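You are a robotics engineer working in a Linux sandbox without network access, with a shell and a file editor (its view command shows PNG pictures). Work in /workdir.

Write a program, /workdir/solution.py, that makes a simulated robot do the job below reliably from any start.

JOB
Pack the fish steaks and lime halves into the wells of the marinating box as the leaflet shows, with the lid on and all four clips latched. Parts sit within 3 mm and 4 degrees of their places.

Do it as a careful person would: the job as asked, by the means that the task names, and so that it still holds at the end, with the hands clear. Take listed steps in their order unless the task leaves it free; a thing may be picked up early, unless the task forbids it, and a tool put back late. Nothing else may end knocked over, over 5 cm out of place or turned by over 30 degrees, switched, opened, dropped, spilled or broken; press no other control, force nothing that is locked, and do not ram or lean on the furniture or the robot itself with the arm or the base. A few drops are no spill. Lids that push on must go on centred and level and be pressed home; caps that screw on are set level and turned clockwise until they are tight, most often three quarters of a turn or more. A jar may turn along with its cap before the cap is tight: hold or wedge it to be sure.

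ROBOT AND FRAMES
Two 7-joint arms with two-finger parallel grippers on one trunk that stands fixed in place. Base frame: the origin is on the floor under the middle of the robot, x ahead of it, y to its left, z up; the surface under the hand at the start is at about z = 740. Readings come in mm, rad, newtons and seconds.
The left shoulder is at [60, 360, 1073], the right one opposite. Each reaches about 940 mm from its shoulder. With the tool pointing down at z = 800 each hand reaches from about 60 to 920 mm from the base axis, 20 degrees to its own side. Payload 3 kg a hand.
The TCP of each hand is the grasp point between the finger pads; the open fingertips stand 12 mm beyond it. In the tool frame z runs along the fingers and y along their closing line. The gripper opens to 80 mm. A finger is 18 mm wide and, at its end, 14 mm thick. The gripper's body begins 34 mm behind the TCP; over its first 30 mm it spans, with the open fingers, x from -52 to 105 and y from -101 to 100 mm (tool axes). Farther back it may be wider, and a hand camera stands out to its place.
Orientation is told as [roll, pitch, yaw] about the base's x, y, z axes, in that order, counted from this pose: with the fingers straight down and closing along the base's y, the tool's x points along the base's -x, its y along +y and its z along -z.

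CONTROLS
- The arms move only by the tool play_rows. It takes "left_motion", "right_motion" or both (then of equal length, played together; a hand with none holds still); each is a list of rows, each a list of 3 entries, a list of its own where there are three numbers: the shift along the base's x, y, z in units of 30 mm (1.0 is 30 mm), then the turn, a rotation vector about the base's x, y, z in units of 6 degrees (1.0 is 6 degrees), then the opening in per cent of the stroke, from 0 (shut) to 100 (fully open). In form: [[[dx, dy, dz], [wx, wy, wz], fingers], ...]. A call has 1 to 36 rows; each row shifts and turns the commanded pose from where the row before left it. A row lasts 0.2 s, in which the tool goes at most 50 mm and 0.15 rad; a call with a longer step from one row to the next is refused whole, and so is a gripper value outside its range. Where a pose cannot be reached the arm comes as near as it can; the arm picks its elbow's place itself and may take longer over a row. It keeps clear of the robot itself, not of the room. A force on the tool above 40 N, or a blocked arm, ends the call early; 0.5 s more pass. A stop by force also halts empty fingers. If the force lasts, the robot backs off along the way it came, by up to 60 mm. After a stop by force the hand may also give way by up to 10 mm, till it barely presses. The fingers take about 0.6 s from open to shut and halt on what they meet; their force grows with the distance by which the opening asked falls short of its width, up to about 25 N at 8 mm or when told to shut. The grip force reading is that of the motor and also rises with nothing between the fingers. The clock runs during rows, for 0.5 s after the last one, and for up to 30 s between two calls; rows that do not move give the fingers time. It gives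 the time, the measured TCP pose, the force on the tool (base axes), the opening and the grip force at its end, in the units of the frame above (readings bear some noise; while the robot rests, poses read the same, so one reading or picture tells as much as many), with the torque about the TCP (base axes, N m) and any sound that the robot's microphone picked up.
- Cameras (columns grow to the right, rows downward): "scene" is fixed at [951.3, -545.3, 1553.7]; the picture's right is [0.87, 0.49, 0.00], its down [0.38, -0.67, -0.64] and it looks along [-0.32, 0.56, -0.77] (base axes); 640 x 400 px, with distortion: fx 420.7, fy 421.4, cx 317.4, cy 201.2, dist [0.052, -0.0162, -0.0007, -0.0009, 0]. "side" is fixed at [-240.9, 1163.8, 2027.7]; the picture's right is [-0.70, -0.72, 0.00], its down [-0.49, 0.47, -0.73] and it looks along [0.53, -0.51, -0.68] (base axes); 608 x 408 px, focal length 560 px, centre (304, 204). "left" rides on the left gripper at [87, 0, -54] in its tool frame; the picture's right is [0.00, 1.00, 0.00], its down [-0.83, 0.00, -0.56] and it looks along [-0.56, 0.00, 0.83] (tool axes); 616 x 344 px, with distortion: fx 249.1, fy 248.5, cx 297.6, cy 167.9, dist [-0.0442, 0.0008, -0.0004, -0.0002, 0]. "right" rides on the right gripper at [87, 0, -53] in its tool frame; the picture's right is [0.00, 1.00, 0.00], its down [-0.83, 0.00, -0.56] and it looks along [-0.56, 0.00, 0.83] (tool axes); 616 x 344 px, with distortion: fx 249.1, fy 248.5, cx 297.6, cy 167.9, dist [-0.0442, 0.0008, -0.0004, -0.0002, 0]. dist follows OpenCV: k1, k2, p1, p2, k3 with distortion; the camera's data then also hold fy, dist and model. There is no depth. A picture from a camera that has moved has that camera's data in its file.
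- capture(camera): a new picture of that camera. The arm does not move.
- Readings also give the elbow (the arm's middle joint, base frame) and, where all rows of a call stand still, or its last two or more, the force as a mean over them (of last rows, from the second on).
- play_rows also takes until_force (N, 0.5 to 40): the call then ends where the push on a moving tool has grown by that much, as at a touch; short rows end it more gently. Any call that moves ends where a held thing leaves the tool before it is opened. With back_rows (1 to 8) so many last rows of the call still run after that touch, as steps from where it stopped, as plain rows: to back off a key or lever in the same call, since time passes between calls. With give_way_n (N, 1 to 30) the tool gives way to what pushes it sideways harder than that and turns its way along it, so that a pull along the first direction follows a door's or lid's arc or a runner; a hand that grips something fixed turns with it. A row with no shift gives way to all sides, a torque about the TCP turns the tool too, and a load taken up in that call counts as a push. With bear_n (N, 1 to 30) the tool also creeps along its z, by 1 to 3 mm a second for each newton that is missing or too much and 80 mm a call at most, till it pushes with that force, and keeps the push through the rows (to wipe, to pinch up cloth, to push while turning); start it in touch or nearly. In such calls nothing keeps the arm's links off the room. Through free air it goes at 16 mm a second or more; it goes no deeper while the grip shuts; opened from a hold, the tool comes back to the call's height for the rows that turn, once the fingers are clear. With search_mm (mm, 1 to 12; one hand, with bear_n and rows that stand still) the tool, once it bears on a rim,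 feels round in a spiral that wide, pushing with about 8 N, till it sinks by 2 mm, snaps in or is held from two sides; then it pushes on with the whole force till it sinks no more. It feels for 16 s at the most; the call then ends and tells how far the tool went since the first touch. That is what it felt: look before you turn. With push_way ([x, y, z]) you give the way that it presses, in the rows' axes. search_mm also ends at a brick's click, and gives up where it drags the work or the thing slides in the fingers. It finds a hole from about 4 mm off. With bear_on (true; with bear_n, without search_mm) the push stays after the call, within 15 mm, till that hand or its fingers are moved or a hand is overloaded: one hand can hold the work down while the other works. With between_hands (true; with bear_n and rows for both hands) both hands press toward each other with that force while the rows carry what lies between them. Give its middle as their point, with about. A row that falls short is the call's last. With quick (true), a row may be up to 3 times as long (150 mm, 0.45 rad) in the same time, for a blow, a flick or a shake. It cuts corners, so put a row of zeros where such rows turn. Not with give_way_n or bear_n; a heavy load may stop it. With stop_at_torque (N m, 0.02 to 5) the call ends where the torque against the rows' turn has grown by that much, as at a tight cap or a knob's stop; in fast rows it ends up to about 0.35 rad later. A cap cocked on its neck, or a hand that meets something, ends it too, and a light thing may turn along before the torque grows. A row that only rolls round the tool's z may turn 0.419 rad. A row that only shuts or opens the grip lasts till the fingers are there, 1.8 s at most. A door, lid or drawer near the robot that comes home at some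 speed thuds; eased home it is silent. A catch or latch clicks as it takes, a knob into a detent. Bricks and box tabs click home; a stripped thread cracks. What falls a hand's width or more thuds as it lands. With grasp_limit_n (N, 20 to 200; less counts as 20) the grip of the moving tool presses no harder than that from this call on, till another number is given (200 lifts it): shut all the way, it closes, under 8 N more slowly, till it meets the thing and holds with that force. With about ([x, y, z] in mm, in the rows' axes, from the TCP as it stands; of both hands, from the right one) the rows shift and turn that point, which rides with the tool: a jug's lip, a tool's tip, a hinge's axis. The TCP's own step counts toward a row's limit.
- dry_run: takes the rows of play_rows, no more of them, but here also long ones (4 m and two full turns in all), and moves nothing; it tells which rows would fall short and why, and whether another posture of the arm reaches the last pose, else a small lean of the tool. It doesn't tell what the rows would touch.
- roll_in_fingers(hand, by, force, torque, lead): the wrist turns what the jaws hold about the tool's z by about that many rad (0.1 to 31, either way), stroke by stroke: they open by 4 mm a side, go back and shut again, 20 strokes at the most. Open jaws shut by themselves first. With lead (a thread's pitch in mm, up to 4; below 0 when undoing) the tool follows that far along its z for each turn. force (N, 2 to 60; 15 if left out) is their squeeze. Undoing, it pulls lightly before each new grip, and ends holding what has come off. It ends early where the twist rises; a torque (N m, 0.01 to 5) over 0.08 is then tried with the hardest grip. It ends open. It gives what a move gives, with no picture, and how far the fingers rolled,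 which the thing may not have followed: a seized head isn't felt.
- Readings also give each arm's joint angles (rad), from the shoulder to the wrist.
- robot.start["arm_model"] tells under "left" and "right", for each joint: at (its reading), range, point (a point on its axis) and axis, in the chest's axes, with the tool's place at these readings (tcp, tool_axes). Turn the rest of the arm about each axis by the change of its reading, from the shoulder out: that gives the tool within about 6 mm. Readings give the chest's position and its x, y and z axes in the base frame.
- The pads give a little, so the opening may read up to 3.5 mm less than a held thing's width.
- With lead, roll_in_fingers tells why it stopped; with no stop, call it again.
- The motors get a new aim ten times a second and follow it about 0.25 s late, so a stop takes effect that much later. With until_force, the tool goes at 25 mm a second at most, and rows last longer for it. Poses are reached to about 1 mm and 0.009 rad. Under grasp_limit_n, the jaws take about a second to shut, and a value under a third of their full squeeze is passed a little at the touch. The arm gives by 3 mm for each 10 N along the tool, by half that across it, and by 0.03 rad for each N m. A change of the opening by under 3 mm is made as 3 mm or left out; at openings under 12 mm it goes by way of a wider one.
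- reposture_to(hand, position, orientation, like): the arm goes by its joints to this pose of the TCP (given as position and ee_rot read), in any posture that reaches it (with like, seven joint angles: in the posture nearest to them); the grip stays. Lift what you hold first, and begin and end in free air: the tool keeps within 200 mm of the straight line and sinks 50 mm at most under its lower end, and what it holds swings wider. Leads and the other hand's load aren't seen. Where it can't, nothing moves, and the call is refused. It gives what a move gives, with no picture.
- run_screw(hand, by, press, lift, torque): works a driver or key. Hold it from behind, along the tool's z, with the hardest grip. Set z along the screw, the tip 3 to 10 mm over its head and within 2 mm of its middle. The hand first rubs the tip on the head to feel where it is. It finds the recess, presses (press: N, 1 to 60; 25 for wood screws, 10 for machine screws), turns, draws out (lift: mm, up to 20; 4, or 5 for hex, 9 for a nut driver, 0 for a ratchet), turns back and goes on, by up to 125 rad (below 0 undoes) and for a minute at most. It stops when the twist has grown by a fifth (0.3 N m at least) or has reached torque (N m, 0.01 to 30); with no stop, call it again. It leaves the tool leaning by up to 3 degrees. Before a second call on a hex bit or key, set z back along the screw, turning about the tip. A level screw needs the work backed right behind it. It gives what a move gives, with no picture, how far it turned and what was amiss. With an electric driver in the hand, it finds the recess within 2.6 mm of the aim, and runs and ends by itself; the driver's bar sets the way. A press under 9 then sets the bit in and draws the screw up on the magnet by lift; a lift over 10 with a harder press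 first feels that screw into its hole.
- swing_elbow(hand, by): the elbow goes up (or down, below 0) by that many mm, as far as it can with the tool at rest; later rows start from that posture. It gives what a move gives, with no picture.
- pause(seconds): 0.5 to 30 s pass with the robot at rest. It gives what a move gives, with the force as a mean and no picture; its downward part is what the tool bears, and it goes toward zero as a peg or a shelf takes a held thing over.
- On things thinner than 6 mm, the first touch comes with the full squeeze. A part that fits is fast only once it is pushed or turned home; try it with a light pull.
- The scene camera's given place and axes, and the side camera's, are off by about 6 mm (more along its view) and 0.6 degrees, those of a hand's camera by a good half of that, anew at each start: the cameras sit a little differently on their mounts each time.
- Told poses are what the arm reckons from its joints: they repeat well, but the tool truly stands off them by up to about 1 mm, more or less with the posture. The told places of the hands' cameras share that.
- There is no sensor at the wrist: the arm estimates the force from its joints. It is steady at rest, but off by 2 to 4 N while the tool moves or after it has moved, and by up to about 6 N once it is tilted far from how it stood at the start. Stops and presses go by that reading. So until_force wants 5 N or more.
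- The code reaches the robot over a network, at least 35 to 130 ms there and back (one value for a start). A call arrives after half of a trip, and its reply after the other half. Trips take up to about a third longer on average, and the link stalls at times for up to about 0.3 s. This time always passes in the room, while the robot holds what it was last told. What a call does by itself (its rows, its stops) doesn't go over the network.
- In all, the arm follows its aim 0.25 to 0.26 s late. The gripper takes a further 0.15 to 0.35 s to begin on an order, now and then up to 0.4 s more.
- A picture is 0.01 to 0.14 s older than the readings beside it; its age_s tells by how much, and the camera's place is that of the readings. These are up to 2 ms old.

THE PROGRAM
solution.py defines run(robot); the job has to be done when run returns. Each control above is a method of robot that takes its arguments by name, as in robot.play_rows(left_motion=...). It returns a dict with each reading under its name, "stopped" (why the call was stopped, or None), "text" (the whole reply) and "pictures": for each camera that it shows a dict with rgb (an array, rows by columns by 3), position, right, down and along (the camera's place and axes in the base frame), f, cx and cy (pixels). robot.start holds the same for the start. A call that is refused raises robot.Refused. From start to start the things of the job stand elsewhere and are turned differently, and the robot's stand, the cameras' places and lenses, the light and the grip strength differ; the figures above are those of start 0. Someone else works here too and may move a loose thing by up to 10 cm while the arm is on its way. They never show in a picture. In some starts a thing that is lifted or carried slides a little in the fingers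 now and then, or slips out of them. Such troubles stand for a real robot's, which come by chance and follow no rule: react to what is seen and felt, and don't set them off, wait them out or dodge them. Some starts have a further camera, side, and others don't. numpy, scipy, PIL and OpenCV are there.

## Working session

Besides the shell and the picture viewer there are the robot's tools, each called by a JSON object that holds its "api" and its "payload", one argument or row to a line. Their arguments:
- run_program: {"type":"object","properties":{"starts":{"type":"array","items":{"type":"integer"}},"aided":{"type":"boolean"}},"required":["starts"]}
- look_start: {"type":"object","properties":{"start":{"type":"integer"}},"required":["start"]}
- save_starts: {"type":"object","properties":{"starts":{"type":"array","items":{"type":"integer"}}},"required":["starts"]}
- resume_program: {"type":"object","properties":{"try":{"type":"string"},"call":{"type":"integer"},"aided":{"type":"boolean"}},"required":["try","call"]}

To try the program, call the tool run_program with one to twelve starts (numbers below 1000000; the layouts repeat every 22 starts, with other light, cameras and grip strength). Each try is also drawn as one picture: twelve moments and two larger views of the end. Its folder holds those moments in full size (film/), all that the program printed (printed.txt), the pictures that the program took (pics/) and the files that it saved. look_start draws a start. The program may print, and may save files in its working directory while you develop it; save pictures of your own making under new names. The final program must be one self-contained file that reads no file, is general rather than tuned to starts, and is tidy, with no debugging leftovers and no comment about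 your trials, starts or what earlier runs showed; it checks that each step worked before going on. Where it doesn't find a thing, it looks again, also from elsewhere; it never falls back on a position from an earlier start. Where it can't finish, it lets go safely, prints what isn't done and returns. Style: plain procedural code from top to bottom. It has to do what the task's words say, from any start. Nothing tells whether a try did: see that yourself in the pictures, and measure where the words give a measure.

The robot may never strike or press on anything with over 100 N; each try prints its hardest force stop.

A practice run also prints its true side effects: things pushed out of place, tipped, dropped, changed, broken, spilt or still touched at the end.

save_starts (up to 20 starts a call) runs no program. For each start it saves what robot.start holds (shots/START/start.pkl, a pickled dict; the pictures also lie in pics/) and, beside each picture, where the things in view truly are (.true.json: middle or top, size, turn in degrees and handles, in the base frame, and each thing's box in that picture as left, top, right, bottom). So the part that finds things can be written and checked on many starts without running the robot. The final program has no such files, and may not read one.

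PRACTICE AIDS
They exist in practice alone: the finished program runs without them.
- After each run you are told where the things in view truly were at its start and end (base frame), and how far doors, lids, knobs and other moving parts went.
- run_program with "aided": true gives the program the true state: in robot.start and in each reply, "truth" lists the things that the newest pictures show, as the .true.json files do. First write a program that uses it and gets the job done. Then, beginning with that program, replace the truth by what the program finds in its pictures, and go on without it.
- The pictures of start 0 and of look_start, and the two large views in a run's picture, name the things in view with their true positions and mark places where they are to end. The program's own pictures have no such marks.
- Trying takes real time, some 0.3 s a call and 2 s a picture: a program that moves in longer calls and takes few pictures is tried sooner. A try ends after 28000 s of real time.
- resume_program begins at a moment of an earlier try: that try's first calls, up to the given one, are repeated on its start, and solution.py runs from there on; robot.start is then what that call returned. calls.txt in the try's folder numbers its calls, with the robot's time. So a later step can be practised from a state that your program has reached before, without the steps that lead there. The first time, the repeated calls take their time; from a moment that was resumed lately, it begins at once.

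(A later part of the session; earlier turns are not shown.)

```bash
cd /workdir && cat src/c_motion.py src/d_seeing.py
```

```text
# ---------------------------------------------------------------- moving

YAW_MIDDLE = {"left": -47.0, "right": 47.0}  # of the wrist's range, counted from the arm's bearing
PARKED = {"left": make_pose(400, 540, 1020), "right": make_pose(380, -440, 1020)}
HAND_PARTS = [(-22, 22, 102, 34), (-33, 33, 102, 58), (22, 53, 16, 43), (-117, -22, 16, 46),
              (-92, 92, 92, 110)]  # from x, to x, half width and underside


class Trouble(Exception):
    """A step did not work."""


def reading(hand, name):
    return np.array(STATE["reply"][f"{hand}_{name}"], float)


def turned_into_range(hand, pose):
    middle = bearing(pose[:3] - STATE["shoulder"][hand]) + YAW_MIDDLE[hand]
    return make_pose(*pose[:3], middle + wrap(pose[3] - middle), pose[4:])


def hand_pose(hand):
    roll, pitch, yaw = np.degrees(reading(hand, "ee_rot"))
    matrix = frame(make_pose(*reading(hand, "position"), yaw))
    matrix[:3, :3] = matrix[:3, :3] @ rotation([0, pitch, 0]) @ rotation([roll, 0, 0])
    return turned_into_range(hand, pose_of(matrix))


def steps_along(path, shift, turn):
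    """Poses along a path, at most shift mm and turn degrees apart."""
    steps = [path[0]]
    for start, end in zip(path, path[1:]):
        lengths = np.linalg.norm((end - start).reshape(2, 3), axis=1) / (shift, turn)
        steps += list(np.linspace(start, end, int(lengths.max()) + 2)[1:])
    return steps


def rows_of(hand, steps):
    return [[((b - a)[:3] / 30).tolist(), (turn_of(frame(b)[:3, :3] @ frame(a)[:3, :3].T) / 6).tolist(),
             float(STATE["opening"][hand] / 0.8)] for a, b in zip(steps, steps[1:])]


def play(hand, path, pace=35, rest=1, **options):
    """Move along a path at pace mm a row. Tells whether the hand went through without a stop."""
    rows = rows_of(hand, steps_along([STATE["aim"][hand], *path] + path[-1:] * rest, pace, 8))
    for first in range(0, len(rows), 36):
        reply = STATE["robot"].play_rows(**{hand + "_motion": rows[first:first + 36]}, **options)
        STATE["reply"] = reply
        STATE["clicks"] += any(line.startswith("heard") and "click" in line for line in reply["text"].split("\n"))
        if reply["stopped"]:
            break
    astray = reply["stopped"] or abs(hand_pose(hand) - path[-1]).max() > 12
    STATE["aim"][hand] = hand_pose(hand) if astray else path[-1]
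    return not astray


def move(hand, path, pace=35, **options):
    if not play(hand, path, pace, **options):
        raise Trouble(f"the {hand} hand was stopped on its way: {STATE['reply']['stopped']}")


def trim(hand):
    """Take out what the hand, in free air, still stands off its aim."""
    aim = STATE["aim"][hand]
    if abs(hand_pose(hand) - aim).max() > 0.6:
        STATE["aim"][hand] = hand_pose(hand)
        move(hand, [aim])


def fingers(hand, opening):
    STATE["opening"][hand] = opening
    play(hand, [STATE["aim"][hand]], rest=4)


def rise(hand, pace=20):
    aim = STATE["aim"][hand]
    move(hand, [raised(aim, max(cruise_height() - aim[2], 0))], pace)


def cruise_height():
    return TABLE + RIM + (58 if things_of("lid", packed=True) else 38)


def travel(hand, goal, opening=None):
    """Go to a pose by a clear way, with the other hand parked."""
    other = "right" if hand == "left" else "left"
    if apart(STATE["aim"][other], PARKED[other]) > 30 and goal is not PARKED[hand]:
        travel(other, PARKED[other])
    path = route(hand, turned_into_range(hand, goal))
    if path is None:
        raise Trouble(f"the {hand} hand finds no clear way")
    if opening is not None:
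        STATE["opening"][hand] = opening
    move(hand, path, 30 if STATE["held"] else 45, rest=2)


# ---------------------------------------------------------------- what a hand can get at

def in_reach(hand, pose, spare=0.0):
    shoulder, up = STATE["shoulder"][hand], frame(pose)[:3, 2]
    flange = pose[:3] + 207 * up - shoulder
    along = flange @ up
    stretch = np.hypot(np.sqrt(flange @ flange - along ** 2) - 88, along)
    twist = pose[3] - bearing(flange) - YAW_MIDDLE[hand]
    return stretch < 710 - spare and np.hypot(*flange[:2]) > 230 + spare and abs(twist) < 148 - spare


def top_points(thing):
    """Points on the upper side of a thing."""
    kind = thing["kind"]
    if kind == "leaflet":
        points = [[(z / 2, y, z) for y in np.linspace(-215, 215, 22) for z in range(0, 271, 15)]]
    elif kind == "box":
        points = [at_height(rectangle(*RIM_HALF + 2, 0, 8)[0], RIM),
                  [clip_point(clip, angle, 40, out, across) for clip, angle in STATE["clips"].items()
                   for out in (-10, 0, 10) for across in (-17, -6, 6, 17)]]
    elif kind in ("deck", "lid"):
        points = [at_height(rectangle(129 - k, 94 - k, 0, 14)[0], 9) for k in (0, 30, 60)] + [[(0, 0, 32)]]
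    else:
        a, b, top = {"steak": (38, 24, 18), "lime": (18, 18, 20), "dish": (55, 55, 0)}[kind]
        points = [at_height(oval(a / k, b / k, 24 // k)[0], top) for k in (1, 3)]
    return to_world(thing["pose"], np.vstack(points))


def obstacles(but=()):
    """Points on all things but the given ones."""
    return np.vstack([np.zeros((1, 3))] + [top_points(t) for t in THINGS if not any(t is b for b in but)])


def clearance(pose, opening, points):
    """The least gap between the hand and the points."""
    x, y, z = to_local(pose, points).T
    gaps = [np.max([x0 - x, x - x1, abs(y) - half, under - z], 0) for x0, x1, half, under in HAND_PARTS]
    gaps += [np.max([abs(x) - 11, abs(y) - opening / 2 - 14 - (z + 12) / 4, -12 - z], 0)]
    return np.min(gaps)


def route(hand, goal):
    """Poses that lead up, across and down to the goal, in reach and clear of the leaflet."""
    aim = STATE["aim"][hand]
    if abs(goal - aim)[[0, 1, 3, 4, 5]].max() < 12:
        return [goal]
    up, over = [raised(pose, max(cruise_height() - pose[2], 0)) for pose in (aim, goal)]
    leaflet = obstacles(but=[t for t in THINGS if t["kind"] != "leaflet"])
    for back in (0, 50, 100, 160):
        inward = [pose - make_pose(*back * unit(bearing(pose[:3] - STATE["shoulder"][hand]) / 2), 0)
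                  for pose in (up, over)]
        steps = steps_along([up, *inward, over], 30, 12)
        gaps = [clearance(step, 80, leaflet) for step in steps]
        if min(gaps) >= min(30, gaps[0] - 1, gaps[-1] - 1) and all(in_reach(hand, step, -6) for step in steps):
            return [up, *inward, over, goal]
    return None


def choose(hand, options, opening, but=(), margin=4.0):
    """The cheapest of (cost, poses) options at which the hand is in reach and touches nothing."""
    points, aim = obstacles(but), STATE["aim"][hand]
    ranked = []
    for cost, poses in options:
        poses = [pose + turned_into_range(hand, poses[0]) - poses[0] for pose in poses]
        ranked.append((cost + abs(poses[0][3] - aim[3]) / 60, poses))
    for _, poses in sorted(ranked, key=lambda option: option[0]):
        if all(in_reach(hand, pose) and clearance(pose, opening, points) > margin for pose in poses):
            return poses
    return None


# ---------------------------------------------------------------- finding things

COUNT = {"steak": 8, "lime": 2, "deck": 1, "lid": 1, "box": 1, "leaflet": 1}
STANDS_AT = {"steak": TABLE + 1, "lime": TABLE + 4}  # on the board or beside it, in the dish
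LEAST_SCORE = {"steak": 0.62, "lime": 0.62, "deck": 0.45, "lid": 0.36, "box": 0.45, "leaflet": 0.4}
WORKPLACE = make_pose(600, 180, TABLE)
LOOKOUTS = {"left": [(400, 540), (680, 580), (680, 240), (400, 170)], "right": [(400, -180), (680, -180)]}
LYING = np.array([9, 9, 0.5, 9, 0, 0])  # how freely a fit may move each number of a pose
LEVEL = np.array([9, 9, 3, 9, 0, 0])
FREE = np.array([9, 9, 5, 9, 4, 4])


def look(hand):
    picture = STATE["robot"].capture(camera=hand)["pictures"][hand]
    return dict(picture, hand=hand, opening=reading(hand, "opening"), hand_pose=hand_pose(hand))


def look_down_on(hand, pose, height, yaw=None):
    """A view from that height over a pose, as straight from above as the arm allows."""
    options = []
    for turn, slant in itertools.product(range(0, 360, 15), (0, 8, 16, 25, 35, 45)):
        side = STATE["aim"][hand][3] + turn
        back = height * np.tan(np.radians(slant)) * unit(side)
        camera = make_pose(*pose[:2] - back, pose[2] + height, side, lean(side, 25 - slant))
        cost = slant / 3 + (0 if yaw is None else abs(wrap(side - yaw)) / 3)
        options.append((cost, [compose(camera, make_pose(87, 0, -54))]))
    chosen = choose(hand, options, 80, margin=12)
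    if chosen is None:
        raise Trouble("the camera cannot be brought over a thing")
    travel(hand, chosen[0], None if STATE["held"] else 80)
    return look(hand)


def refine(thing, views, freedom=LYING):
    """Fit a thing's pose to the views, if they show it near there. Tells whether they do."""
    trial = dict(thing, pose=thing["pose"].copy())
    snap_to_edges(trial, views)
    (matched, shown), = fit([trial], views, freedom)
    if thing["kind"] == "lime":
        trial["pose"][3] = thing["pose"][3]
    if matched < 0.35 or shown < 0.25:
        return False
    thing["pose"] = trial["pose"]
    return True


def in_box(pose):
    return any((abs(to_local(box["pose"], pose[:3])[:2]) < RIM_HALF).all() for box in things_of("box"))


def find(kind, views, around, radius):
    """Note the unpacked things of a kind that the views show around a place, and give them."""
    wanted = COUNT[kind] - len(things_of(kind, packed=True))
    around = make_pose(*around[:2], STANDS_AT.get(kind, TABLE))
    found = []
    for score, pose in spot(kind, views, around, radius, COUNT[kind] + 2):
        if len(found) == wanted or score < LEAST_SCORE[kind]:
            break
        thing = {"kind": kind, "pose": pose, "packed": False}
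        if kind != "box" and in_box(pose):
            continue
        twins = [t for t in things_of(kind, packed=False) if COUNT[kind] == 1 or apart(t["pose"], pose) < 25]
        if twins:
            thing = twins[0]
            thing["pose"] = make_pose(*pose[:3], thing["pose"][3] + wrap(pose[3] - thing["pose"][3], 180))
        else:
            THINGS.append(thing)
        found.append(thing)
    return found


def forget(things):
    THINGS[:] = [t for t in THINGS if not any(t is thing for thing in things)]


def survey(round_=0):
    """Look over the whole table, each round from other places, and note all loose things anew."""
    views = []
    for hand in ("right", "left"):
        shift, yaw = 45 * min(round_, 1) * unit(130 * round_), 25 * np.sin(2 * round_)
        for place in LOOKOUTS[hand]:
            travel(hand, make_pose(*place + shift, 1045, yaw, lean(yaw, 16)), 80)
            views.append(look(hand))
        STATE["gain"].setdefault(hand, table_gain([view for view in views if view["hand"] == hand]))
    forget([t for t in THINGS if t["kind"] in GRIPS and not t["packed"]])
    for kind in ("leaflet", "box", "deck", "lid", "lime", "steak"):
        if kind in GRIPS or not things_of(kind):
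            find(kind, views, WORKPLACE, 640)


def calibrate(hand, thing, heights):
    """Learn how the camera sits on its mount, from views of a thing from several sides."""
    middle = bearing(thing["pose"][:3] - STATE["shoulder"][hand]) + YAW_MIDDLE[hand]
    views = [look_down_on(hand, thing["pose"], height, middle + turn)
             for height, turn in zip(heights, np.linspace(130, -130, len(heights)))]
    things = find(thing["kind"], views, thing["pose"], 150)
    if things and max(fit(things, views, LYING, (10, 8, 6, 4, 3, 2.5, 2.5), 1))[0] > 0.5:
        return True
    STATE["mount"][hand][:] = 0
    return False


def check_box(view):
    """Bring the poses of the box and of the deck in it up to date. Tells whether the view shows them."""
    before = the("box")["pose"]
    if not refine(the("box"), [view]):
        return False
    carry_contents(before)
    return all(refine(deck, [view]) for deck in things_of("deck", packed=True)[len(things_of("lid", True)):])


def carry_contents(box_before):
    for thing in THINGS:
        if thing["packed"]:
            thing["pose"] = compose(the("box")["pose"], compose(inverse(box_before), thing["pose"]))


def measure_box():
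    """Find the box anew from above, also where it has been moved."""
    for height in (270, 330, 390):
        before = the("box")["pose"]
        view = look_down_on("left", before, height)
        if find("box", [view], before, 130):
            carry_contents(before)
            if check_box(view):
                return view
    raise Trouble("the box is not to be seen")
```

```bash
cd /workdir && cat src/e_job.py
```

```text
# ---------------------------------------------------------------- picking up and putting down

GRIPS = {  # the TCP's height over the underside, the width, and the room left beside it on the way down
    "steak": (19.5, 47.6, 12), "lime": (20.0, 35.0, 12), "deck": (22.0, 18.0, 16), "lid": (26.0, 28.0, 16)}
PLATES = ("deck", "lid")
PLAIN = [(0, 0, 0)]  # skew, pitch and roll of the hand on a thing
SLANTED = list(itertools.product((0, -15, 15, -30, 30), (0, -10, 10, 20, 30, 40), (0, -6, 6, -12, 12)))
WAYS_TO_GRASP = [("left", PLAIN), ("right", PLAIN), ("right", SLANTED), ("left", SLANTED)]


def width_across(thing, pose):
    """A thing's width along the closing line of a hand at pose."""
    width = GRIPS[thing["kind"]][1]
    return np.hypot(*unit(pose[3] - thing["pose"][3]) * (width, 74 if thing["kind"] == "steak" else width))


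def plan_grasp(hand, thing, slants, margin=4.0, but=()):
    """A pose at which the hand can grasp a thing, or None."""
    kind, (x, y, z, yaw) = thing["kind"], thing["pose"][:4]
    height, width, room = GRIPS[kind]
    if abs(y - STATE["shoulder"][hand][1]) > 570:
        return None
    options = []
    for skew, pitch, roll in slants:
        if kind == "steak" or (skew == roll == 0 and (kind == "lime" or pitch == 0)):
            for side in yaw + skew + np.arange(0, 360, 180 if kind == "steak" else 15):
                grasp = make_pose(x, y, z + height, side, lean(side, pitch) + lean(side + 90, roll))
                options.append((abs(skew) / 4 + abs(pitch) / 3 + abs(roll), [grasp]))
    chosen = choose(hand, options, width + room, [thing, *but], margin)
    return chosen and chosen[0]


def squeeze(hand, thing):
    """Shut the fingers on a thing: firmly on the deck and the lid, just enough on food."""
    width = width_across(thing, STATE["aim"][hand])
    asked = 0 if thing["kind"] in PLATES else width - 2.6
    for _ in range(4):
        fingers(hand, asked)
        force = reading(hand, "finger_force")
        if force > 4 or asked == 0:
            break
        fingers(hand, asked + 5)
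        asked -= (5.5 - force) / 2
    if force <= 4 or abs(reading(hand, "opening") - width + 2) > 5:
        raise Trouble(f"the fingers did not close on the {thing['kind']}")


def confirm(hand, thing):
    """Look down on a loose thing and fit its pose. Gives the view, or None if the thing is gone."""
    view = look_down_on(hand, thing["pose"], 260 if thing["kind"] in PLATES else 195)
    if any(t is thing for t in find(thing["kind"], [view], thing["pose"], 130)) and refine(thing, [view]):
        return view
    forget([thing])
    return None


def pick(hand, thing, slants):
    """Grasp a thing and lift it. Gives False, with nothing touched, where it has been moved."""
    kind = thing["kind"]
    above = confirm(hand, thing)
    grasp = above and plan_grasp(hand, thing, slants)
    if grasp is None:
        return False
    travel(hand, raised(grasp, 26), width_across(thing, grasp) + GRIPS[kind][2])
    close, seen = look(hand), dict(thing)
    if not refine(seen, [close]) or abs(seen["pose"] - thing["pose"]).max() > 6:
        return False
    hold = compose(inverse(thing["pose"]), grasp)
    refine(thing, [above, close], LEVEL)
    grasp = compose(thing["pose"], hold)
    travel(hand, raised(grasp, 22))
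    trim(hand)
    move(hand, [grasp], 4, until_force=7)
    squeeze(hand, thing)
    forget([thing])
    STATE["held"] = dict(thing, hand=hand, width=reading(hand, "opening"),
                         grip=compose(inverse(hand_pose(hand)), thing["pose"]))
    look(hand)
    rise(hand, 15)
    check_hold()
    return True


def still_held():
    held = STATE["held"]
    return reading(held["hand"], "finger_force") > 2 and reading(held["hand"], "opening") > held["width"] - 4


def check_hold():
    if not still_held():
        raise Trouble(f"the {STATE['held']['kind']} slipped out of the fingers")


def gap_around(thing, points):
    return np.linalg.norm(points[:, None, :2] - top_points(thing)[:, :2], axis=2).min()


def better_places(thing):
    """The thing at free places on the table where the left hand can grasp it plainly, the nearest first."""
    grid = np.mgrid[200:1000:20, -200:800:20].reshape(2, -1).T
    points = obstacles([thing])
    for place in sorted(grid, key=lambda place: apart(place, thing["pose"])):
        if in_reach("left", make_pose(*place, TABLE + 20, YAW_MIDDLE["left"]), 20):
            for turn in (0, 30, -30, 60, -60, 90):
                there = dict(thing, pose=make_pose(*place, thing["pose"][2], thing["pose"][3] + turn))
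                corners = cv2.convexHull(top_points(there)[:, :2].astype(np.float32))[:, 0]
                if (all(cv2.pointPolygonTest(STATE["table"], corner, False) > 0 for corner in corners)
                        and gap_around(there, points) > 20
                        and plan_grasp("left", there, PLAIN, 12, [thing]) is not None):
                    yield there


def put_aside():
    """Put the held thing down at a better place."""
    held = STATE["held"]
    hand, kind = held["hand"], held["kind"]
    opening = held["width"] + GRIPS[kind][2]
    below = compose(STATE["aim"][hand], held["grip"])
    for thing in better_places({"kind": kind, "pose": make_pose(*below[:2], TABLE + 2, below[3]), "packed": False}):
        chosen = choose(hand, [(0, [compose(thing["pose"], inverse(held["grip"]))])], opening, margin=8)
        if chosen:
            travel(hand, raised(chosen[0], 25))
            check_hold()
            play(hand, chosen, 4, until_force=7)
            THINGS.append(thing)
            return release(hand, opening)
    raise Trouble(f"there is no free place for the {kind}")


def release(hand, opening):
    fingers(hand, opening)
    STATE["held"] = None
    rise(hand)


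def slide(hand, path, opening, pace):
    """Rest the fingertips on a thing's top at the start of a path, and take it along that path."""
    travel(hand, raised(path[0], 60), opening)
    move(hand, [raised(path[0], 12)], 10)
    trim(hand)
    if play(hand, [raised(path[0], -6)], 0.8, until_force=5):
        raise Trouble("the fingertips felt nothing to slide")
    depth = hand_pose(hand)[2] - path[0][2] - 1.5
    play(hand, [raised(pose, depth) for pose in path], pace, rest=2)
    rise(hand, 10)


def slide_nearer(thing):
    """Slide a thing that no hand can grasp toward a better place."""
    hand = min(PARKED, key=lambda hand: apart(STATE["shoulder"][hand], thing["pose"]))
    if not confirm(hand, thing):
        return
    toward, points = bearing(STATE["shoulder"][hand] - thing["pose"][:3]), obstacles([thing])
    inset, top = (66, 9) if thing["kind"] in PLATES else (5, 18)
    for there in better_places(thing):
        way = [dict(thing, pose=pose) for pose in np.linspace(thing["pose"], there["pose"], 8)]
        options = [(slant, [make_pose(*t["pose"][:2] + inset * unit(toward), t["pose"][2] + top + 13 + slant / 10,
                                      toward + turn, lean(toward, slant)) for t in way])
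                   for slant in range(0, 41, 10) for turn in (180, 90, -90, 0)]
        path = all(gap_around(t, points) > 10 for t in way[1:]) and choose(hand, options, 0, [thing])
        if path:
            thing["pose"] = there["pose"]
            return slide(hand, path, 0, 6)
    raise Trouble(f"the {thing['kind']} lies out of reach")


def fetch(kind):
    """Get a thing of this kind into the left hand, by way of a better place where need be."""
    for _ in range(8):
        things = sorted(things_of(kind, packed=False), key=lambda t: apart(t["pose"], STATE["shoulder"]["left"]))
        if not things:
            break
        ways = [(hand, thing, slants) for hand, slants in WAYS_TO_GRASP for thing in things]
        way = next((way for way in ways if plan_grasp(*way) is not None), None)
        if way is None:
            slide_nearer(things[0])
        elif pick(*way):
            if way[::2] == WAYS_TO_GRASP[0]:
                return
            put_aside()
    raise Trouble(f"no {kind} could be picked up")


# ---------------------------------------------------------------- packing

def seat_of(step):
    """The pose at which a step's part belongs."""
    return compose(the(step["holder"])["pose"], step["seat"])


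def setting_poses(step):
    """The hand's poses at which the held part is set in, one for each way round."""
    seat, holder = step["seat"], the(step["holder"])["pose"]
    tilt = lean(-90 * np.sign(seat[1]), step["lean"])
    height = seat[2] + 26 * np.sin(np.radians(step["lean"]))
    return [compose(compose(holder, make_pose(*seat[:2], height, seat[3] + turn, tilt)),
                    inverse(STATE["held"]["grip"])) for turn in (0, 180)]


def plan_setting(step):
    """Of the setting poses, rather the one with the camera over the box."""
    box = the("box")
    options = [(0 if in_box(compose(pose, make_pose(-87, 0, 0))) else 4, [pose]) for pose in setting_poses(step)]
    chosen = choose("left", options, 60, [box] + [t for t in THINGS if t["packed"]])
    if chosen is None:
        raise Trouble(f"the place of the {step['kind']} is out of reach")
    return chosen[0]


def check_grip(view):
    """Measure how the held part sits in the fingers."""
    check_hold()
    held = STATE["held"]
    held["pose"] = compose(view["hand_pose"], held["grip"])
    if not refine(held, [view], np.array([9, 9, 1, 9, 1, 1])):
        raise Trouble(f"the {held['kind']} sits askew in the fingers")
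    grip = compose(inverse(view["hand_pose"]), held["pose"])
    held["grip"] = make_pose(*grip[:3], 0 if held["kind"] == "lime" else grip[3])


def hover_over_seat(step):
    """Bring the held part over its seat and give the hand's pose for setting it in."""
    if step["kind"] == "lime":
        STATE["held"]["grip"][3] = 0
    goal = plan_setting(step)
    travel("left", raised(goal, cruise_height() - goal[2]))
    view = look("left")
    check_grip(view)
    if step["kind"] in ("steak", "lime") and not check_box(view):
        raise Trouble("the box is no longer where it was")
    goal = plan_setting(step)
    travel("left", raised(goal, cruise_height() - goal[2] - 6))
    trim("left")
    return goal


def set_in_food(step):
    goal = hover_over_seat(step)
    move("left", [raised(goal, 8)], 5, until_force=8)
    check_hold()
    play("left", [goal], 2, until_force=7)
    release("left", STATE["held"]["width"] + 7.5)


def set_in_plate(step):
    """Lower the deck or the lid into the box, feeling for the way in, and press it home."""
    goal = hover_over_seat(step)
    for shift in ((0, 0), (1.5, 0), (-1.5, 0), (0, 1.5), (0, -1.5)):
        down = raised(goal, -2) + make_pose(*shift, 0)
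        move("left", [make_pose(*down[:2], STATE["aim"]["left"][2], down[3])])
        play("left", [down], 3, until_force=8)
        play("left", [raised(STATE["aim"]["left"], -step["press"])], 1, rest=3)
        check_hold()
        if hand_pose("left")[2] < goal[2] + 2.5:
            play("left", [raised(STATE["aim"]["left"], step["press"])])
            return release("left", STATE["held"]["width"] + 14)
        rise("left", 8)
    raise Trouble(f"the {step['kind']} does not go into the box")


def inspect(step):
    """The part that lies at a step's seat as seen from above, or None."""
    kind = step["kind"]
    if kind in PLATES:
        view = look_down_on("left", seat_of(step), 230)
    else:
        view = look_down_on("left", seat_of(step), TABLE + 195 - seat_of(step)[2])
        if not check_box(view):
            raise Trouble("the box is no longer where it was")
    (score, _), = spot(kind, [view], seat_of(step), 8)
    part = {"kind": kind, "pose": seat_of(step), "packed": True}
    if score > 0.4 and refine(part, [view], FREE if kind in PLATES else LYING):
        return part
    return None


def offset_of(part, step):
    """How far a part is off its seat, in mm and in degrees."""
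    off = compose(inverse(seat_of(step)), part["pose"])
    yaw = 0 if part["kind"] == "lime" else wrap(off[3], 180)
    return np.linalg.norm(off[:3]), np.linalg.norm([yaw, *off[4:]])


def nudge(part, seat):
    """Slide a steak or a lime half to the middle of its well."""
    top, opening = (18, 24) if part["kind"] == "steak" else (20, 0)
    yaw = seat[3] + wrap(part["pose"][3] - seat[3], 180)
    turns = (90, -90) if part["kind"] == "steak" else (0, 180)
    options = [(0, [make_pose(*place[:2], seat[2] + top + 13, side + turn)
                    for place, side in ((part["pose"], yaw), (seat, seat[3]))]) for turn in turns]
    path = choose("left", options, opening, [the("box")] + [t for t in THINGS if t["packed"]])
    if path:
        slide("left", path, opening, 0.6)


def pack(step):
    if step["kind"] in PLATES:
        measure_box()
    fetch(step["kind"])
    if step["kind"] in PLATES:
        set_in_plate(step)
    else:
        set_in_food(step)
    for nudges in range(4):
        part = inspect(step)
        if part is None:
            raise Trouble(f"the {step['kind']} is not in its place")
        distance, angle = offset_of(part, step)
        if step["kind"] in PLATES or (distance < 1.6 and angle < 2.2) or nudges == 3:
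            break
        nudge(part, seat_of(step))
    THINGS.append(part)
    print(f"{step['name']}: {distance:.1f} mm and {angle:.1f} degrees off its place")


# ---------------------------------------------------------------- the clips

def clip_angle(clip, view):
    """How far a clip stands open, by how far its blue reaches out from the box."""
    angles = np.arange(0, 75, 5)
    scores = []
    for angle in angles:
        on, beyond = [np.mean(colour_map([view], "blue", to_world(the("box")["pose"], [[
            clip_point(clip, angle, 38, 5, across) + at_height(out * unit(clip[0]), 0) for across in (-9, 0, 9)]])))
            for out in (0, 9)]
        scores.append(on - beyond)
    return angles[np.argmax(scores)]


def clip_options(clip, points, turns):
    """Paths through points in the box's frame, with the hand leaning as little as its reach allows."""
    box = the("box")["pose"]
    points = to_world(box, points)
    toward = bearing(STATE["shoulder"]["left"] - points[0])
    return [(slant, [make_pose(*point, box[3] + clip[0] + turn, lean(toward, slant)) for point in points])
            for turn in turns for slant in range(0, 41, 4)]


def latch(step):
    """Raise a clip by its sides, then push it home with the shut fingers."""
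    clip, ignored = step["clip"], [t for t in THINGS if t["packed"] or t["kind"] == "box"]
    view = measure_box()
    angle = clip_angle(clip, view)
    print("clip angle", angle)
    angle = STATE["clips"][clip]
    if angle > 35:
        arc = [clip_point(clip, a, 36, 0) + (0, 0, 3) for a in np.linspace(angle, 24, 7)]
        path = choose("left", clip_options(clip, arc, (0, 180)), 46, ignored)
        if path is None:
            raise Trouble("a clip is out of reach")
        travel("left", raised(path[0], 35), 46)
        move("left", path[:1], 5, until_force=8)
        fingers("left", 28)
        play("left", path[1:], 4, until_force=12)
        release("left", 46)
    clicks = STATE["clicks"]
    line = [clip_point(clip, 0, 33, out) for out in (48, 24)]
    path = choose("left", clip_options(clip, line, (0, 180)), 0, ignored)
    if path is None:
        raise Trouble("a clip is out of reach")
    travel("left", raised(path[0], 30), 0)
    move("left", path[:1], 5, until_force=8)
    play("left", path[1:], 2, until_force=12)
    play("left", path[:1], 8)
    rise("left")
    if STATE["clicks"] == clicks:
        raise Trouble("the clip did not click")
    STATE["clips"][clip] = 0
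    print(step["name"] + ": latched")


# ---------------------------------------------------------------- the job

def leaflet_steps():
    def part(name, kind, holder, seat, lean=0, press=0):
        return {"name": name, "do": pack, "kind": kind, "holder": holder, "seat": make_pose(*seat),
                "lean": lean, "press": press}

    return ([part(f"lower steak {k}", "steak", "box", (*well, BOX_FLOOR), lean=8) for k, well in enumerate(WELLS, 1)]
            + [part("deck", "deck", "box", (0, 0, DECK_SEAT), press=1)]
            + [part(f"lime {k}", "lime", "deck", (*well, DECK_FLOOR, 90)) for k, well in enumerate(LIME_WELLS, 1)]
            + [part(f"upper steak {k}", "steak", "deck", (*well, DECK_FLOOR), lean=5) for k, well in enumerate(WELLS, 1)]
            + [part("lid", "lid", "box", (0, 0, LID_SEAT), press=6)]
            + [{"name": f"clip {k}", "do": latch, "clip": clip} for k, clip in enumerate(CLIPS, 1)])


def begin(robot):
    start = robot.start
    chest, axes = np.array(start["chest position"]), np.array(start["chest axes"])
    THINGS.clear()
    STATE.update(robot=robot, reply=start, held=None, clicks=0, gain={}, clips=dict.fromkeys(CLIPS, CLIP_OPEN),
                 mount={hand: np.zeros(6) for hand in PARKED}, opening=dict.fromkeys(PARKED, 80),
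                 shoulder={hand: chest + start["arm_model"][hand]["point"][0] @ axes for hand in PARKED})
    STATE["aim"] = {hand: hand_pose(hand) for hand in PARKED}


def get_bearings():
    """Find all things and calibrate both hand cameras."""
    for round_ in range(4):
        survey(round_)
        if all(len(things_of(kind)) == count for kind, count in COUNT.items()):
            break
    if not things_of("box") or not things_of("steak"):
        raise Trouble("the box or the steaks are not to be seen")
    THINGS.extend([dict(lime, kind="dish") for lime in things_of("lime")])
    STATE["table"] = cv2.convexHull(obstacles(things_of("leaflet"))[1:, :2].astype(np.float32))
    for hand, kind, heights in (("right", "steak", (180, 260, 180, 260)), ("left", "box", (330, 190) * 3)):
        nearest = sorted(things_of(kind), key=lambda t: apart(t["pose"], STATE["shoulder"][hand] + (480, 0, 0)))
        if not any(calibrate(hand, thing, heights) for thing in (nearest * 3)[:3]):
            raise Trouble(f"the {hand} camera could not be calibrated")


def let_go():
    """Put down what a hand still holds, open the fingers and lift them clear."""
    if STATE["held"] and still_held():
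        rise(STATE["held"]["hand"], 10)
        put_aside()
    STATE["held"] = None
    for hand in PARKED:
        if STATE["aim"][hand][2] < cruise_height():
            release(hand, min(reading(hand, "opening") + 7, 80))


def run(robot):
    begin(robot)
    steps = leaflet_steps()
    try:
        get_bearings()
        failures = 0
        while steps and failures < 3:
            try:
                if failures:
                    let_go()
                    measure_box()
                    survey(failures)
                steps[0]["do"](steps[0])
                steps, failures = steps[1:], 0
            except (Trouble, robot.Refused) as trouble:
                print(f"{steps[0]['name']}: {trouble}")
                failures += 1
        let_go()
        for hand in PARKED:
            travel(hand, PARKED[hand], 80)
    except (Trouble, robot.Refused) as trouble:
        print(f"Giving up: {trouble}")
    print("Not done: " + ", ".join(step["name"] for step in steps) if steps else "The box is packed and latched.")
```

```bash
cd /workdir && cat dev.py mk.sh lg.sh off.py bench.py mont.py; ls runs; ls runs/011_start0 | head -30
```

```text
# ================= dev wrapper
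import pickle, traceback, sys, time
np.set_printoptions(precision=1, suppress=True, linewidth=200)
LOG = []; DEV = {"n": 0, "truth": [], "lines": []}
def dlog(*a):
    DEV["lines"].append(f"[{DEV['n']}] " + " ".join(str(x) for x in a))
_print = print
def print(*a):
    dlog("PRINT", *a)
    if "off its place" not in a[0] and ": latched" not in a[0]: _print(f"[{DEV['n']}]", *[str(x)[:150] for x in a])
class Spy:
    def __init__(s, r): s.r = r; s.start = r.start; s.Refused = r.Refused
    def __getattr__(s, name):
        def f(**kw):
            DEV["n"] += 1
            out = getattr(s.r, name)(**kw)
            T = out.get("truth") or []
            DEV["truth"] = T["things"] if isinstance(T, dict) else T
            if name == "play_rows":
                h = "left" if "left_motion" in kw else "right"
                heard = [l for l in out["text"].split("\n") if l.startswith("heard")]
                extra = ""
                if STATE.get("held"):
                    t = true_pose(dict(STATE["held"], pose=np.array(out[h + "_position"])))
                    if t is not None:
                        old = STATE["reply"]; STATE["reply"] = out; hp = hand_pose(h); STATE["reply"] = old
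                        extra = f"inhand {to_local(hp, t[:3])} yaw {wrap(t[3]-hp[3],180):.0f} tilt {t[4]}"
                dlog("  ", sys._getframe(2).f_code.co_name, sys._getframe(3).f_code.co_name, h[0], len(kw[h + "_motion"]), out[h + "_position"], np.degrees(out[h + "_ee_rot"]), "F", out[h + "_ft_force"], "op", out[h + "_opening"], out[h + "_finger_force"], "t", out["t"], (out["stopped"] or "")[:90], *heard, extra)
            return out
        return f
NAMES = {"steak": "steak", "lime": "lime half", "deck": "deck", "lid": "box lid", "box": "marinating box", "leaflet": "leaflet", "dish": "dish"}
HALF = {"steak": 9, "lime": 10, "deck": 15, "lid": 16, "box": 33, "leaflet": 133, "dish": 4}
def true_pose(thing):
    L = [t for t in DEV["truth"] if NAMES[thing["kind"]] in t["name"] and "centre" in t]
    if not L: return None
    t = min(L, key=lambda t: np.linalg.norm(np.array(t["centre"]) - thing["pose"][:3]))
    if apart(t["centre"], thing["pose"]) > 130: return None
    return np.array([*t["centre"], t.get("yaw", 0), t.get("tilt", 0)], float)
def err(thing):
    t = true_pose(thing)
    if t is None: return ""
    return f"ERR {to_world(thing['pose'], [0, 0, HALF[thing['kind']]]) - t[:3]} {wrap(thing['pose'][3] - t[3], 180) * (thing['kind'] != 'lime'):.1f} tilt {t[4]}"
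_look = look
def look(hand):
    v = _look(hand); v["n"] = DEV["n"]
    LOG.append(dict(view={k: x for k, x in v.items() if k != "rgb"}, truth=DEV["truth"], things=pickle.loads(pickle.dumps(THINGS)), held=pickle.loads(pickle.dumps(STATE["held"])),
                    stack=[f.name for f in traceback.extract_stack()[-5:-1]]))
    return v
_fit = fit
def fit(things, views, *a, **k):
    out = _fit(things, views, *a, **k)
    for t, o in zip(things, out):
        dlog("fit", sys._getframe(2).f_code.co_name, t["kind"], t["pose"], f"{o[0]:.2f} {o[1]:.2f}", err(t))
    if len(views) > 2: dlog("mount", {h: m.round(2).tolist() for h, m in STATE["mount"].items()})
    return out
_spot = spot
def spot(kind, *a, **k):
    out = _spot(kind, *a, **k)
    dlog("spot", kind, *[f"{s:.2f}@{p[[0,1,3]].astype(int).tolist()}" for s, p in out if s > 0.3])
    return out
_offset_of = offset_of
def offset_of(part, step):
    t, b = true_pose(part), true_pose(the(step["holder"]))
    off = compose(inverse(seat_of(step)), part["pose"]); off[3] = wrap(off[3], 180)
    if t is not None and b is not None:
        hp = make_pose(b[0], b[1], b[2] - HALF[step["holder"]], the(step["holder"])["pose"][3] + wrap(b[3] - the(step["holder"])["pose"][3], 180))
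        dlog("RESULT", step["name"], "est", off, "true", to_local(hp, t[:3]) - step["seat"][:3] - [0, 0, HALF[part["kind"]]], wrap(t[3] - b[3], 180), "tilt", t[4])
    else:
        dlog("RESULT", step["name"], "est", off)
    return _offset_of(part, step)
_run = run
def run(robot):
    t0 = time.process_time()
    try:
        _run(Spy(robot))
    except Exception:
        _print(traceback.format_exc()[-900:])
    finally:
        dlog("cpu", time.process_time() - t0)
        open("log.txt", "w").write("\n".join(DEV["lines"]) + "\n")
        pickle.dump(dict(log=LOG, state={k: v for k, v in STATE.items() if k not in ("robot", "reply")}), open("log.pkl", "wb"))
#!/bin/sh
cd /workdir
if [ "$1" = final ]; then cat src/*.py > solution.py; else cat src/*.py dev.py $1 > solution.py; fi
python3 -c "import ast;ast.parse(open('/workdir/solution.py').read())" && wc -l solution.py
#!/bin/sh
awk -v a=$2 -v b=$3 '{n=substr($1,2)+0; if(n>=a&&n<=b)print}' /workdir/runs/$1/log.txt | sed 's/  */ /g; s/stopped in row/STOP/; s/the commanded pose.*measur*e*//; s/,//g' | cut -c1-${4:-210}
import glob,pickle,json,time,sys
exec(''.join(open(f).read() for f in sorted(glob.glob('/workdir/src/*.py'))))
from mont import mont
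from scipy.spatial.transform import Rotation as Rot
np.set_printoptions(precision=2,suppress=True,linewidth=200)
def reset():
    STATE.update(mount={h:np.zeros(6) for h in('left','right')},gain={}); THINGS.clear()
def mkview(pic,r,h):
    T=np.eye(4);T[:3,:3]=Rot.from_euler('xyz',r[h+'_ee_rot']).as_matrix();T[:3,3]=r[h+'_position']
    return dict(pic,hand=h,opening=r[h+'_opening'],hand_pose=pose_of(T))
def oldview(f,h='left'):
    d=pickle.load(open(f,'rb')); return mkview(d['pic'],d['r'],h)
def new(kind,*p,packed=False):
    return dict(kind=kind,pose=make_pose(*p),packed=packed)
def draw(view,things,s=2,crop=None):
    im=cv2.resize(np.clip(view['rgb']*STATE['gain'][view['hand']]*150,0,255).astype(np.uint8)[:,:,::-1],None,fx=s,fy=s,interpolation=cv2.INTER_CUBIC)
    for t in things:
        P,N,F,ok=match_edges(view,t,2.5); U=project(view,to_world(t['pose'],P))
        for u,f,o,n in zip(U,F,ok,N):
            g=o and abs((u-f)@n)<1.2
            cv2.circle(im,tuple(np.round((u+.5)*s-.5).astype(int).tolist()),1,(0,255,0) if g else (255,0,255),-1)
    if crop:
        c=(project(view,things[0]['pose'][:3]+[0,0,10])*s).astype(int); im=np.pad(im,((crop,crop),(crop,crop),(0,0)));c=np.clip(c,0,[616*s,344*s]); im=im[c[1]:c[1]+2*crop,c[0]:c[0]+2*crop]
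    return np.ascontiguousarray(im)
NAMES = {"steak": "steak", "lime": "lime half", "deck": "deck", "lid": "box lid", "box": "marinating box", "leaflet": "leaflet", "dish": "dish"}
HALF = {"steak": 9, "lime": 10, "deck": 15, "lid": 16, "box": 33, "leaflet": 133, "dish": 4}
def loadrun(d):
    d=d if '/' in d else glob.glob('/workdir/runs/%03d_start%s'%(int(d.split('_')[0]),(d.split('_')+['*'])[1]))[0]
    L=pickle.load(open(d+'/log.pkl','rb')); STATE.update(L['state'])
    F=sorted([f for f in glob.glob(d+'/pics/*.png')],key=lambda f:int(f.split('/')[-1].split('_')[0]))[-len(L['log']):]
    for e,f in zip(L['log'],F): e['file']=f
    return {e['view']['n']:e for e in L['log']}
def use(e):
    v=dict(e['view']); v['rgb']=cv2.imread(e['file'])[:,:,::-1].copy()
    THINGS[:]=pickle.loads(pickle.dumps(e['things'])); STATE['held']=pickle.loads(pickle.dumps(e['held'])); return v
def truepose(e,kind,near):
    L=[t for t in e['truth'] if NAMES[kind] in t['name'] and 'centre' in t]
    if not L: return None
    t=min(L,key=lambda t:np.linalg.norm(np.array(t['centre'])-near[:3]))
    held=e['held'] and e['held']['kind']==kind
    p=make_pose(*t['centre'],t['yaw'],e['view']['hand_pose'][4:] if held else (0,0))
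    p[:3]=to_world(p,[0,0,-HALF[kind]]); return p
def ortho(v,pose,z,w,h,s=5,grid=10,img=None):
    X,Y=np.meshgrid(np.arange(-w*s,w*s+1)/s,-np.arange(-h*s,h*s+1)/s)
    P=to_world(pose,np.stack([X,Y,0*X+z],-1)); uv=project(v,P).astype(np.float32)
    if img is None: img=np.clip(v['rgb']*STATE['gain'][v['hand']]*170,0,255).astype(np.uint8)[:,:,::-1].copy()
    im=cv2.remap(img,uv,None,cv2.INTER_CUBIC)
    if im.ndim==2: im=cv2.cvtColor(im,cv2.COLOR_GRAY2BGR)
    if grid:
      for gx in range(-(w//grid)*grid,w+1,grid):
        for gy in range(-(h//grid)*grid,h+1,grid):
            cv2.circle(im,(int((gx+w)*s),int((h-gy)*s)),1 if gx==0 and gy==0 else 0,(0,255,255),-1)
    return im
def subject(e):
    v=e['view']
    if 'inspect' in e['stack'] and 'measure_box' not in e['stack']: return np.array([*v['position'][:2],790])
    return v['hand_pose'][:3]

def cases(d,kind):
    """(category, entry, true pose) for the pictures of one run that show a thing of this kind at work"""
    R=loadrun(d); out=[]; prev=None
    for n,e in R.items():
        st=e['stack']; v=e['view']; held=e['held']
        cat='top' if 'confirm' in st else 'well' if 'inspect' in st and 'measure_box' not in st else ('ref' if held else 'close') if st[-1]=='pick' else 'hover' if held and 'measure_box' not in st else None
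        if not cat or (held and held['kind']!=kind): continue
        if cat in('top','well'):
            d_=rotation([0,0,0])@(v['along']*np.cos(np.radians(9))-v['down']*np.sin(np.radians(9))); z=790 if cat=='well' and any(t['kind']=='deck' and t['packed'] for t in e['things']) else 750
            near=v['position']+d_*(z-v['position'][2])/d_[2]
        else: near=v['hand_pose'][:3]-[0,0,10 if held else 35]
        p=truepose(e,kind,near)
        if p is None or apart(p,near)>22: continue
        if cat=='ref': p[4:]=0
        out.append((cat,e,p))
    return out
from off import *
import off
def drawm(v,t,p,s=3):
    im=ortho(v,p,15.5,50,38,s); sh=ortho(v,p,15.5,50,38,s,img=np.clip(develop(v)['shades'][...,FLESH]*400+40,0,255).astype(np.uint8))
    o=to_local(p,to_world(t['pose'],at_height(oval(36.5,23.1,48,power=1.87)[0],15.5)))
    for q in o: cv2.circle(im,(int((q[0]+50)*s),int((38-q[1])*s)),1,(0,255,0),-1)
    return np.vstack([im,sh])
def bench(runs,kind,est,cats=('top','close','ref','hover','well'),show=12):
    rng=np.random.default_rng(0); E={}; W=[]
    for d in runs:
        for cat,e,p in cases(d,kind):
            if cat not in cats or e['view']['hand']!='left': continue
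            v=use(e); p[3]=v['hand_pose'][3]+wrap(p[3]-v['hand_pose'][3],180) if kind!='lime' else v['hand_pose'][3]
            t=dict(kind=kind,pose=p+make_pose(*rng.normal(0,2,2),0,rng.normal(0,3)),packed=False)
            ok=est(t,v,cat); er=compose(inverse(p),t['pose'])[:4]
            if kind=='lime': er[3]=0
            E.setdefault((cat,d),[]).append(er); W.append((max(abs(er[:2]).max(),abs(er[3])/1.33)+9*(not ok),f"{d} {v['n']} {cat} {er.round(1)}",drawm(v,t,p)))
    for cat in cats:
        for d in runs:
            if (cat,d) in E and len(runs)<5: a=np.array(E[cat,d]); print(cat,d,len(a),'mean',a.mean(0),'sd',a.std(0),'max',abs(a).max(0))
        if len(runs)>=5: a=np.vstack([E[cat,d] for d in runs if (cat,d) in E]); print(cat,len(a),'mean',a.mean(0),'sd',a.std(0),'max',abs(a).max(0))
    W.sort(key=lambda w:-w[0])
    for w in W[:show]: cv2.putText(w[2],w[1],(2,12),0,0.42,(0,255,255),1)
    if show: mont([w[2] for w in W[:show]],'tmp/m.png',6)
if __name__=='__main__':
    bench(sys.argv[2:],sys.argv[1],lambda t,v,cat:refine(t,[v],np.array([9,9,0,9,0,0])))
import sys,cv2,numpy as np
def mont(files,out,cols=3,scale=1):
    ims=[cv2.imread(f) if isinstance(f,str) else f for f in files]
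    ims=[cv2.resize(i,None,fx=scale,fy=scale,interpolation=cv2.INTER_CUBIC) for i in ims]
    h=max(i.shape[0] for i in ims);w=max(i.shape[1] for i in ims)
    rows=(len(ims)+cols-1)//cols
    M=np.zeros((rows*h,cols*w,3),np.uint8)
    for k,i in enumerate(ims):
        if i.ndim==2: i=cv2.cvtColor(i,cv2.COLOR_GRAY2BGR)
        M[k//cols*h:k//cols*h+i.shape[0],k%cols*w:k%cols*w+i.shape[1]]=i
        if isinstance(files[k],str): cv2.putText(M,files[k][-34:],(k%cols*w+3,k//cols*h+12),0,0.4,(0,255,255),1)
    cv2.imwrite(out,M)
if __name__=='__main__':
    mont(sys.argv[4:],sys.argv[1],int(sys.argv[2]),float(sys.argv[3]))
003_start1
004_start2
005_start2
006_start2
007_start2
008_start0
009_start2
010_start0
011_start0
011_start1
011_start2
calls.txt
film
film.png
log.pkl
log.txt
pics
printed.txt
solution.py
```

```bash
cd /workdir && grep -h RESULT runs/011_start0/log.txt | sed 's/  */ /g' | cut -c1-150; ./lg.sh 011_start0 105 130 230
```

```text
[55] RESULT lower steak 1 est [-0.7 -1.3 1.2 3. 0. 0. ] true [-2. -1.9 0. ] 4.0 tilt 0.0
[63] RESULT lower steak 1 est [-0.7 -0.9 1. 2.1 0. 0. ] true [-2.5 -1. 0. ] 3.0 tilt 0.0
[83] RESULT lower steak 2 est [-2.3 -0.4 1.4 -7.3 0. 0. ] true [-0.3 0.1 0. ] 0.0 tilt 0.0
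[91] RESULT lower steak 2 est [ 0.1 -0.9 0.7 0.3 0. 0. ] true [1.4 1. 0. ] 5.0 tilt 0.0
[127] RESULT lower steak 3 est [-4.9 -0. 0.8 0.9 0. 0. ] true [-5.9 -1.1 0. ] 5.0 tilt 0.0
[135] RESULT lower steak 3 est [-1.2 0.3 1.2 2.9 0. 0. ] true [-3.2 0.3 0. ] 4.0 tilt 0.0
[143] RESULT lower steak 3 est [-0.1 0.6 1. 0.6 0. 0. ] true [-1.9 -0.1 0. ] 2.0 tilt 0.0
[178] RESULT lower steak 4 est [-8. 1.7 1.6 9.1 0. 0. ] true [-8.7 0.7 3. ] 10.0 tilt 4.0
[186] RESULT lower steak 4 est [-5.1 2.5 1.2 7.5 0. 0. ] true [-6.1 2.1 0. ] 7.0 tilt 0.0
[194] RESULT lower steak 4 est [-3.6 1.5 1.5 4.8 0. 0. ] true [-4.7 1.7 0. ] 5.0 tilt 0.0
[201] RESULT lower steak 4 est [-2.8 1.4 1.5 3.1 0. 0. ] true [-3.3 1.3 0. ] 4.0 tilt 0.0
[224] RESULT deck est [-0.3 -0.1 -1. -0.1 -0.2 0. ] true [-1.4 0.4 0. ] 0.0 tilt 0.0
[242] RESULT lime 1 est [-2.3 0.2 -0.2 0. -0. 0. ] true [-0.4 -3.1 0. ] 29.0 tilt 0.0
[250] RESULT lime 1 est [-0.7 0.6 -0.2 0. 0. 0. ] true [-0.5 -0.9 0. ] 29.0 tilt 0.0
[268] RESULT lime 2 est [ 2.9 -0.4 -0.1 0. 0. 0. ] true [1.3 3.6 0. ] 13.0 tilt 1.0
[276] RESULT lime 2 est [-0.9 1.3 -0.1 0. -0. 0. ] true [-0.8 -0.9 0. ] 13.0 tilt 0.0
[366] RESULT upper steak 1 est [-0.8 -0.9 1.1 -1.7 -0. -0. ] true [ 0.6 -0.4 0. ] 0.0 tilt 0.0
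[374] RESULT upper steak 1 est [-0. -0.2 1.3 -1.8 -0. 0. ] true [1.1 0.9 0. ] 1.0 tilt 0.0
[409] RESULT upper steak 2 est [-0.1 0.7 1.8 4.8 -0. 0. ] true [0.1 1.4 0. ] 0.0 tilt 0.0
[417] RESULT upper steak 2 est [ 0.9 1.3 1.1 -5.9 -0. -0. ] true [0.5 0.6 0. ] -4.0 tilt 0.0
[425] RESULT upper steak 2 est [-0.9 0.3 1.2 1.3 -0. -0. ] true [-0.3 0.1 0. ] 1.0 tilt 0.0
[488] RESULT upper steak 3 est [-1.3 0.3 1.3 -5.8 -0. -0. ] true [-0.5 -0.6 0. ] 0.0 tilt 0.0
[495] RESULT upper steak 3 est [-0.2 0.4 1.9 0.1 -0. 0. ] true [ 0.3 -0.1 0. ] 4.0 tilt 0.0
[502] RESULT upper steak 3 est [-0.2 -0.1 1.6 0.1 0. -0. ] true [ 0.8 -1. 0. ] 5.0 tilt 0.0
[509] RESULT upper steak 3 est [-0.4 0.2 1.8 -0.1 0. 0. ] true [ 0.3 -0.1 0. ] 4.0 tilt 0.0
[546] RESULT upper steak 4 est [-0.7 -0.2 1.2 1. -0. -0. ] true [0.7 0. 0. ] 1.0 tilt 0.0
[577] RESULT lid est [ 0.8 0.2 2. 0.2 -0.2 0.2] true [-0.5 0.9 0. ] 1.0 tilt 0.0
[105] fingers release r 5 [599.8 -180.1 760.9] [ 0.1 -0.3 -53.2] F [-1.0 -0.4 0.4] op 58.8 0.1 t 226.6 inhand [ 0.2 -1.2 -9.9] yaw -1 tilt 0.0
[106] move rise r 6 [599.4 -180.4 844.1] [ 0.1 -0.4 -53.2] F [-0.6 0.4 -0.7] op 58.8 0.0 t 228.4 
[107] move travel r 15 [379.8 -440.2 1020.1] [ 0.1 -0.1 -0.1] F [0.5 -0.8 -2.2] op 58.8 0.1 t 232.0 
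[108] move travel l 23 [639.5 -140.5 851.6] [-0.1 25. 44.7] F [-0.6 0.7 1.6] op 79.9 0.0 t 237.2 
[109] spot steak 0.99@[682 -204 110] 0.94@[690 -284 10] 0.86@[600 -182 130] 0.48@[730 -88 140]
[109] fit confirm steak [ 599.7 -181.2 741.5 125.6 0. 0. ] 1.00 1.00 ERR [ 0.7 -0.2 -0.5] -0.4 tilt 0.0
[110] move travel l 20 [598.9 -180.3 786.9] [ 0.1 -0.1 -54.7] F [0.1 1.1 0.7] op 59.8 0.0 t 242.3 
[111] fit pick steak [ 598.7 -180.2 743.1 124.9 0. 0. ] 0.92 1.00 ERR [-0.3 0.8 1.1] -1.1 tilt 0.0
[111] fit pick steak [ 599.3 -180.8 742.7 125.3 0. 0. ] 0.95 2.00 ERR [0.3 0.2 0.7] -0.7 tilt 0.0
[112] move travel l 3 [598.4 -180.1 784.2] [ 0.1 -0.1 -54.7] F [0.1 1.2 1.0] op 59.8 0.0 t 243.7 
[113] move trim l 2 [599.2 -180.8 784.2] [ 0.1 -0.1 -54.7] F [-0.7 1.1 0.9] op 59.8 0.1 t 244.7 
[114] move pick l 7 [599.9 -181.1 761.7] [ 0.1 -0.1 -54.7] F [-0.2 1.3 1.8] op 59.8 0.0 t 246.6 
[115] fingers squeeze l 5 [599.9 -181.1 761.8] [ 0.1 -0.1 -54.7] F [-0.1 1.3 1.8] op 46.6 4.2 t 248.6 
[117] move rise l 7 [599.2 -180.7 843.9] [ 0.1 -0.1 -54.7] F [-0.5 0.3 0.4] op 46.6 4.4 t 250.7 inhand [ -0.7 0.2 -10.9] yaw 1 tilt 0.0
[118] move travel l 18 [670.9 142.3 844.2] [ -7.8 -0.2 -118. ] F [-0.4 0.7 1.1] op 46.6 4.1 t 254.9 inhand [ -1.1 0.1 -12.3] yaw 4 tilt 8.0
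[119] fit check_grip steak [673. 148.4 825.5 61.4 4.7 6.3] 0.77 0.89 ERR [4. 4.7 2.4] -4.6 tilt 8.0
[119] fit check_box box [742.5 188.4 739.7 62.1 0. 0. ] 0.63 0.43 ERR [ 1.5 -0.6 -0.3] 0.1 tilt 0.0
[120] move travel l 3 [667.8 137.4 837.3] [ -8. -0.1 -117.4] F [0.0 1.6 -0.1] op 46.6 4.2 t 256.3 inhand [ -1.1 0.3 -12.4] yaw 3 tilt 8.0
[121] move trim l 2 [668.1 138.0 838.2] [ -8.1 0.6 -117.4] F [-0.6 0.2 0.4] op 46.6 4.4 t 257.3 inhand [ -0.3 0.3 -12.3] yaw 3 tilt 8.0
[122] move set_in_food l 14 [668.0 138.6 776.2] [ -8.1 0.5 -117.4] F [0.7 -0.6 0.9] op 46.6 4.1 t 260.7 inhand [ -0.7 0.3 -13.3] yaw 3 tilt 8.0
[123] set_in_food pack l 6 [668.6 137.5 769.4] [ -8.1 0.5 -117.5] F [-1.1 1.0 4.1] op 46.6 4.6 t 262.5 inhand [ -0.5 -0.3 -12.6] yaw 4 tilt 6.0
[124] fingers release l 5 [668.4 137.4 768.0] [ -8. 0.5 -117.5] F [0.4 1.2 1.8] op 53.7 0.1 t 264.3 inhand [ -0.7 -0.1 -13.2] yaw 4 tilt 0.0
[125] move rise l 5 [668.3 138.6 843.2] [ -8.1 0.5 -117.4] F [-0.8 -0.1 0.7] op 53.7 0.1 t 265.9 
[126] move travel l 10 [645.0 94.5 849.6] [ 0. 25. -117.4] F [0.2 1.2 1.8] op 79.6 0.0 t 268.9 
[127] fit check_box box [742.1 188.6 739.5 62.4 0. 0. ] 0.86 0.49 ERR [ 1.1 -0.4 -0.5] 0.4 tilt 0.0
[127] spot steak 0.71@[666 139 70]
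[127] fit inspect steak [667.9 139.5 746.3 63.3 0. 0. ] 0.88 1.00 ERR [0.9 0.5 0.3] -3.7 tilt 0.0
[127] RESULT lower steak 3 est [-4.9 -0. 0.8 0.9 0. 0. ] true [-5.9 -1.1 0. ] 5.0 tilt 0.0
[128] move travel l 18 [667.9 140.1 837.2] [ -0.2 0.1 153.1] F [-0.3 1.1 1.1] op 23.8 0.1 t 274.3 
[129] move slide l 6 [666.8 139.9 788.5] [ -0.1 0.1 153.1] F [0.6 1.8 1.2] op 23.8 0.0 t 276.1 
[130] move trim l 2 [668.1 139.6 788.9] [ -0.2 0.1 153.1] F [0.0 2.3 1.8] op 23.8 0.0 t 277.1 
```

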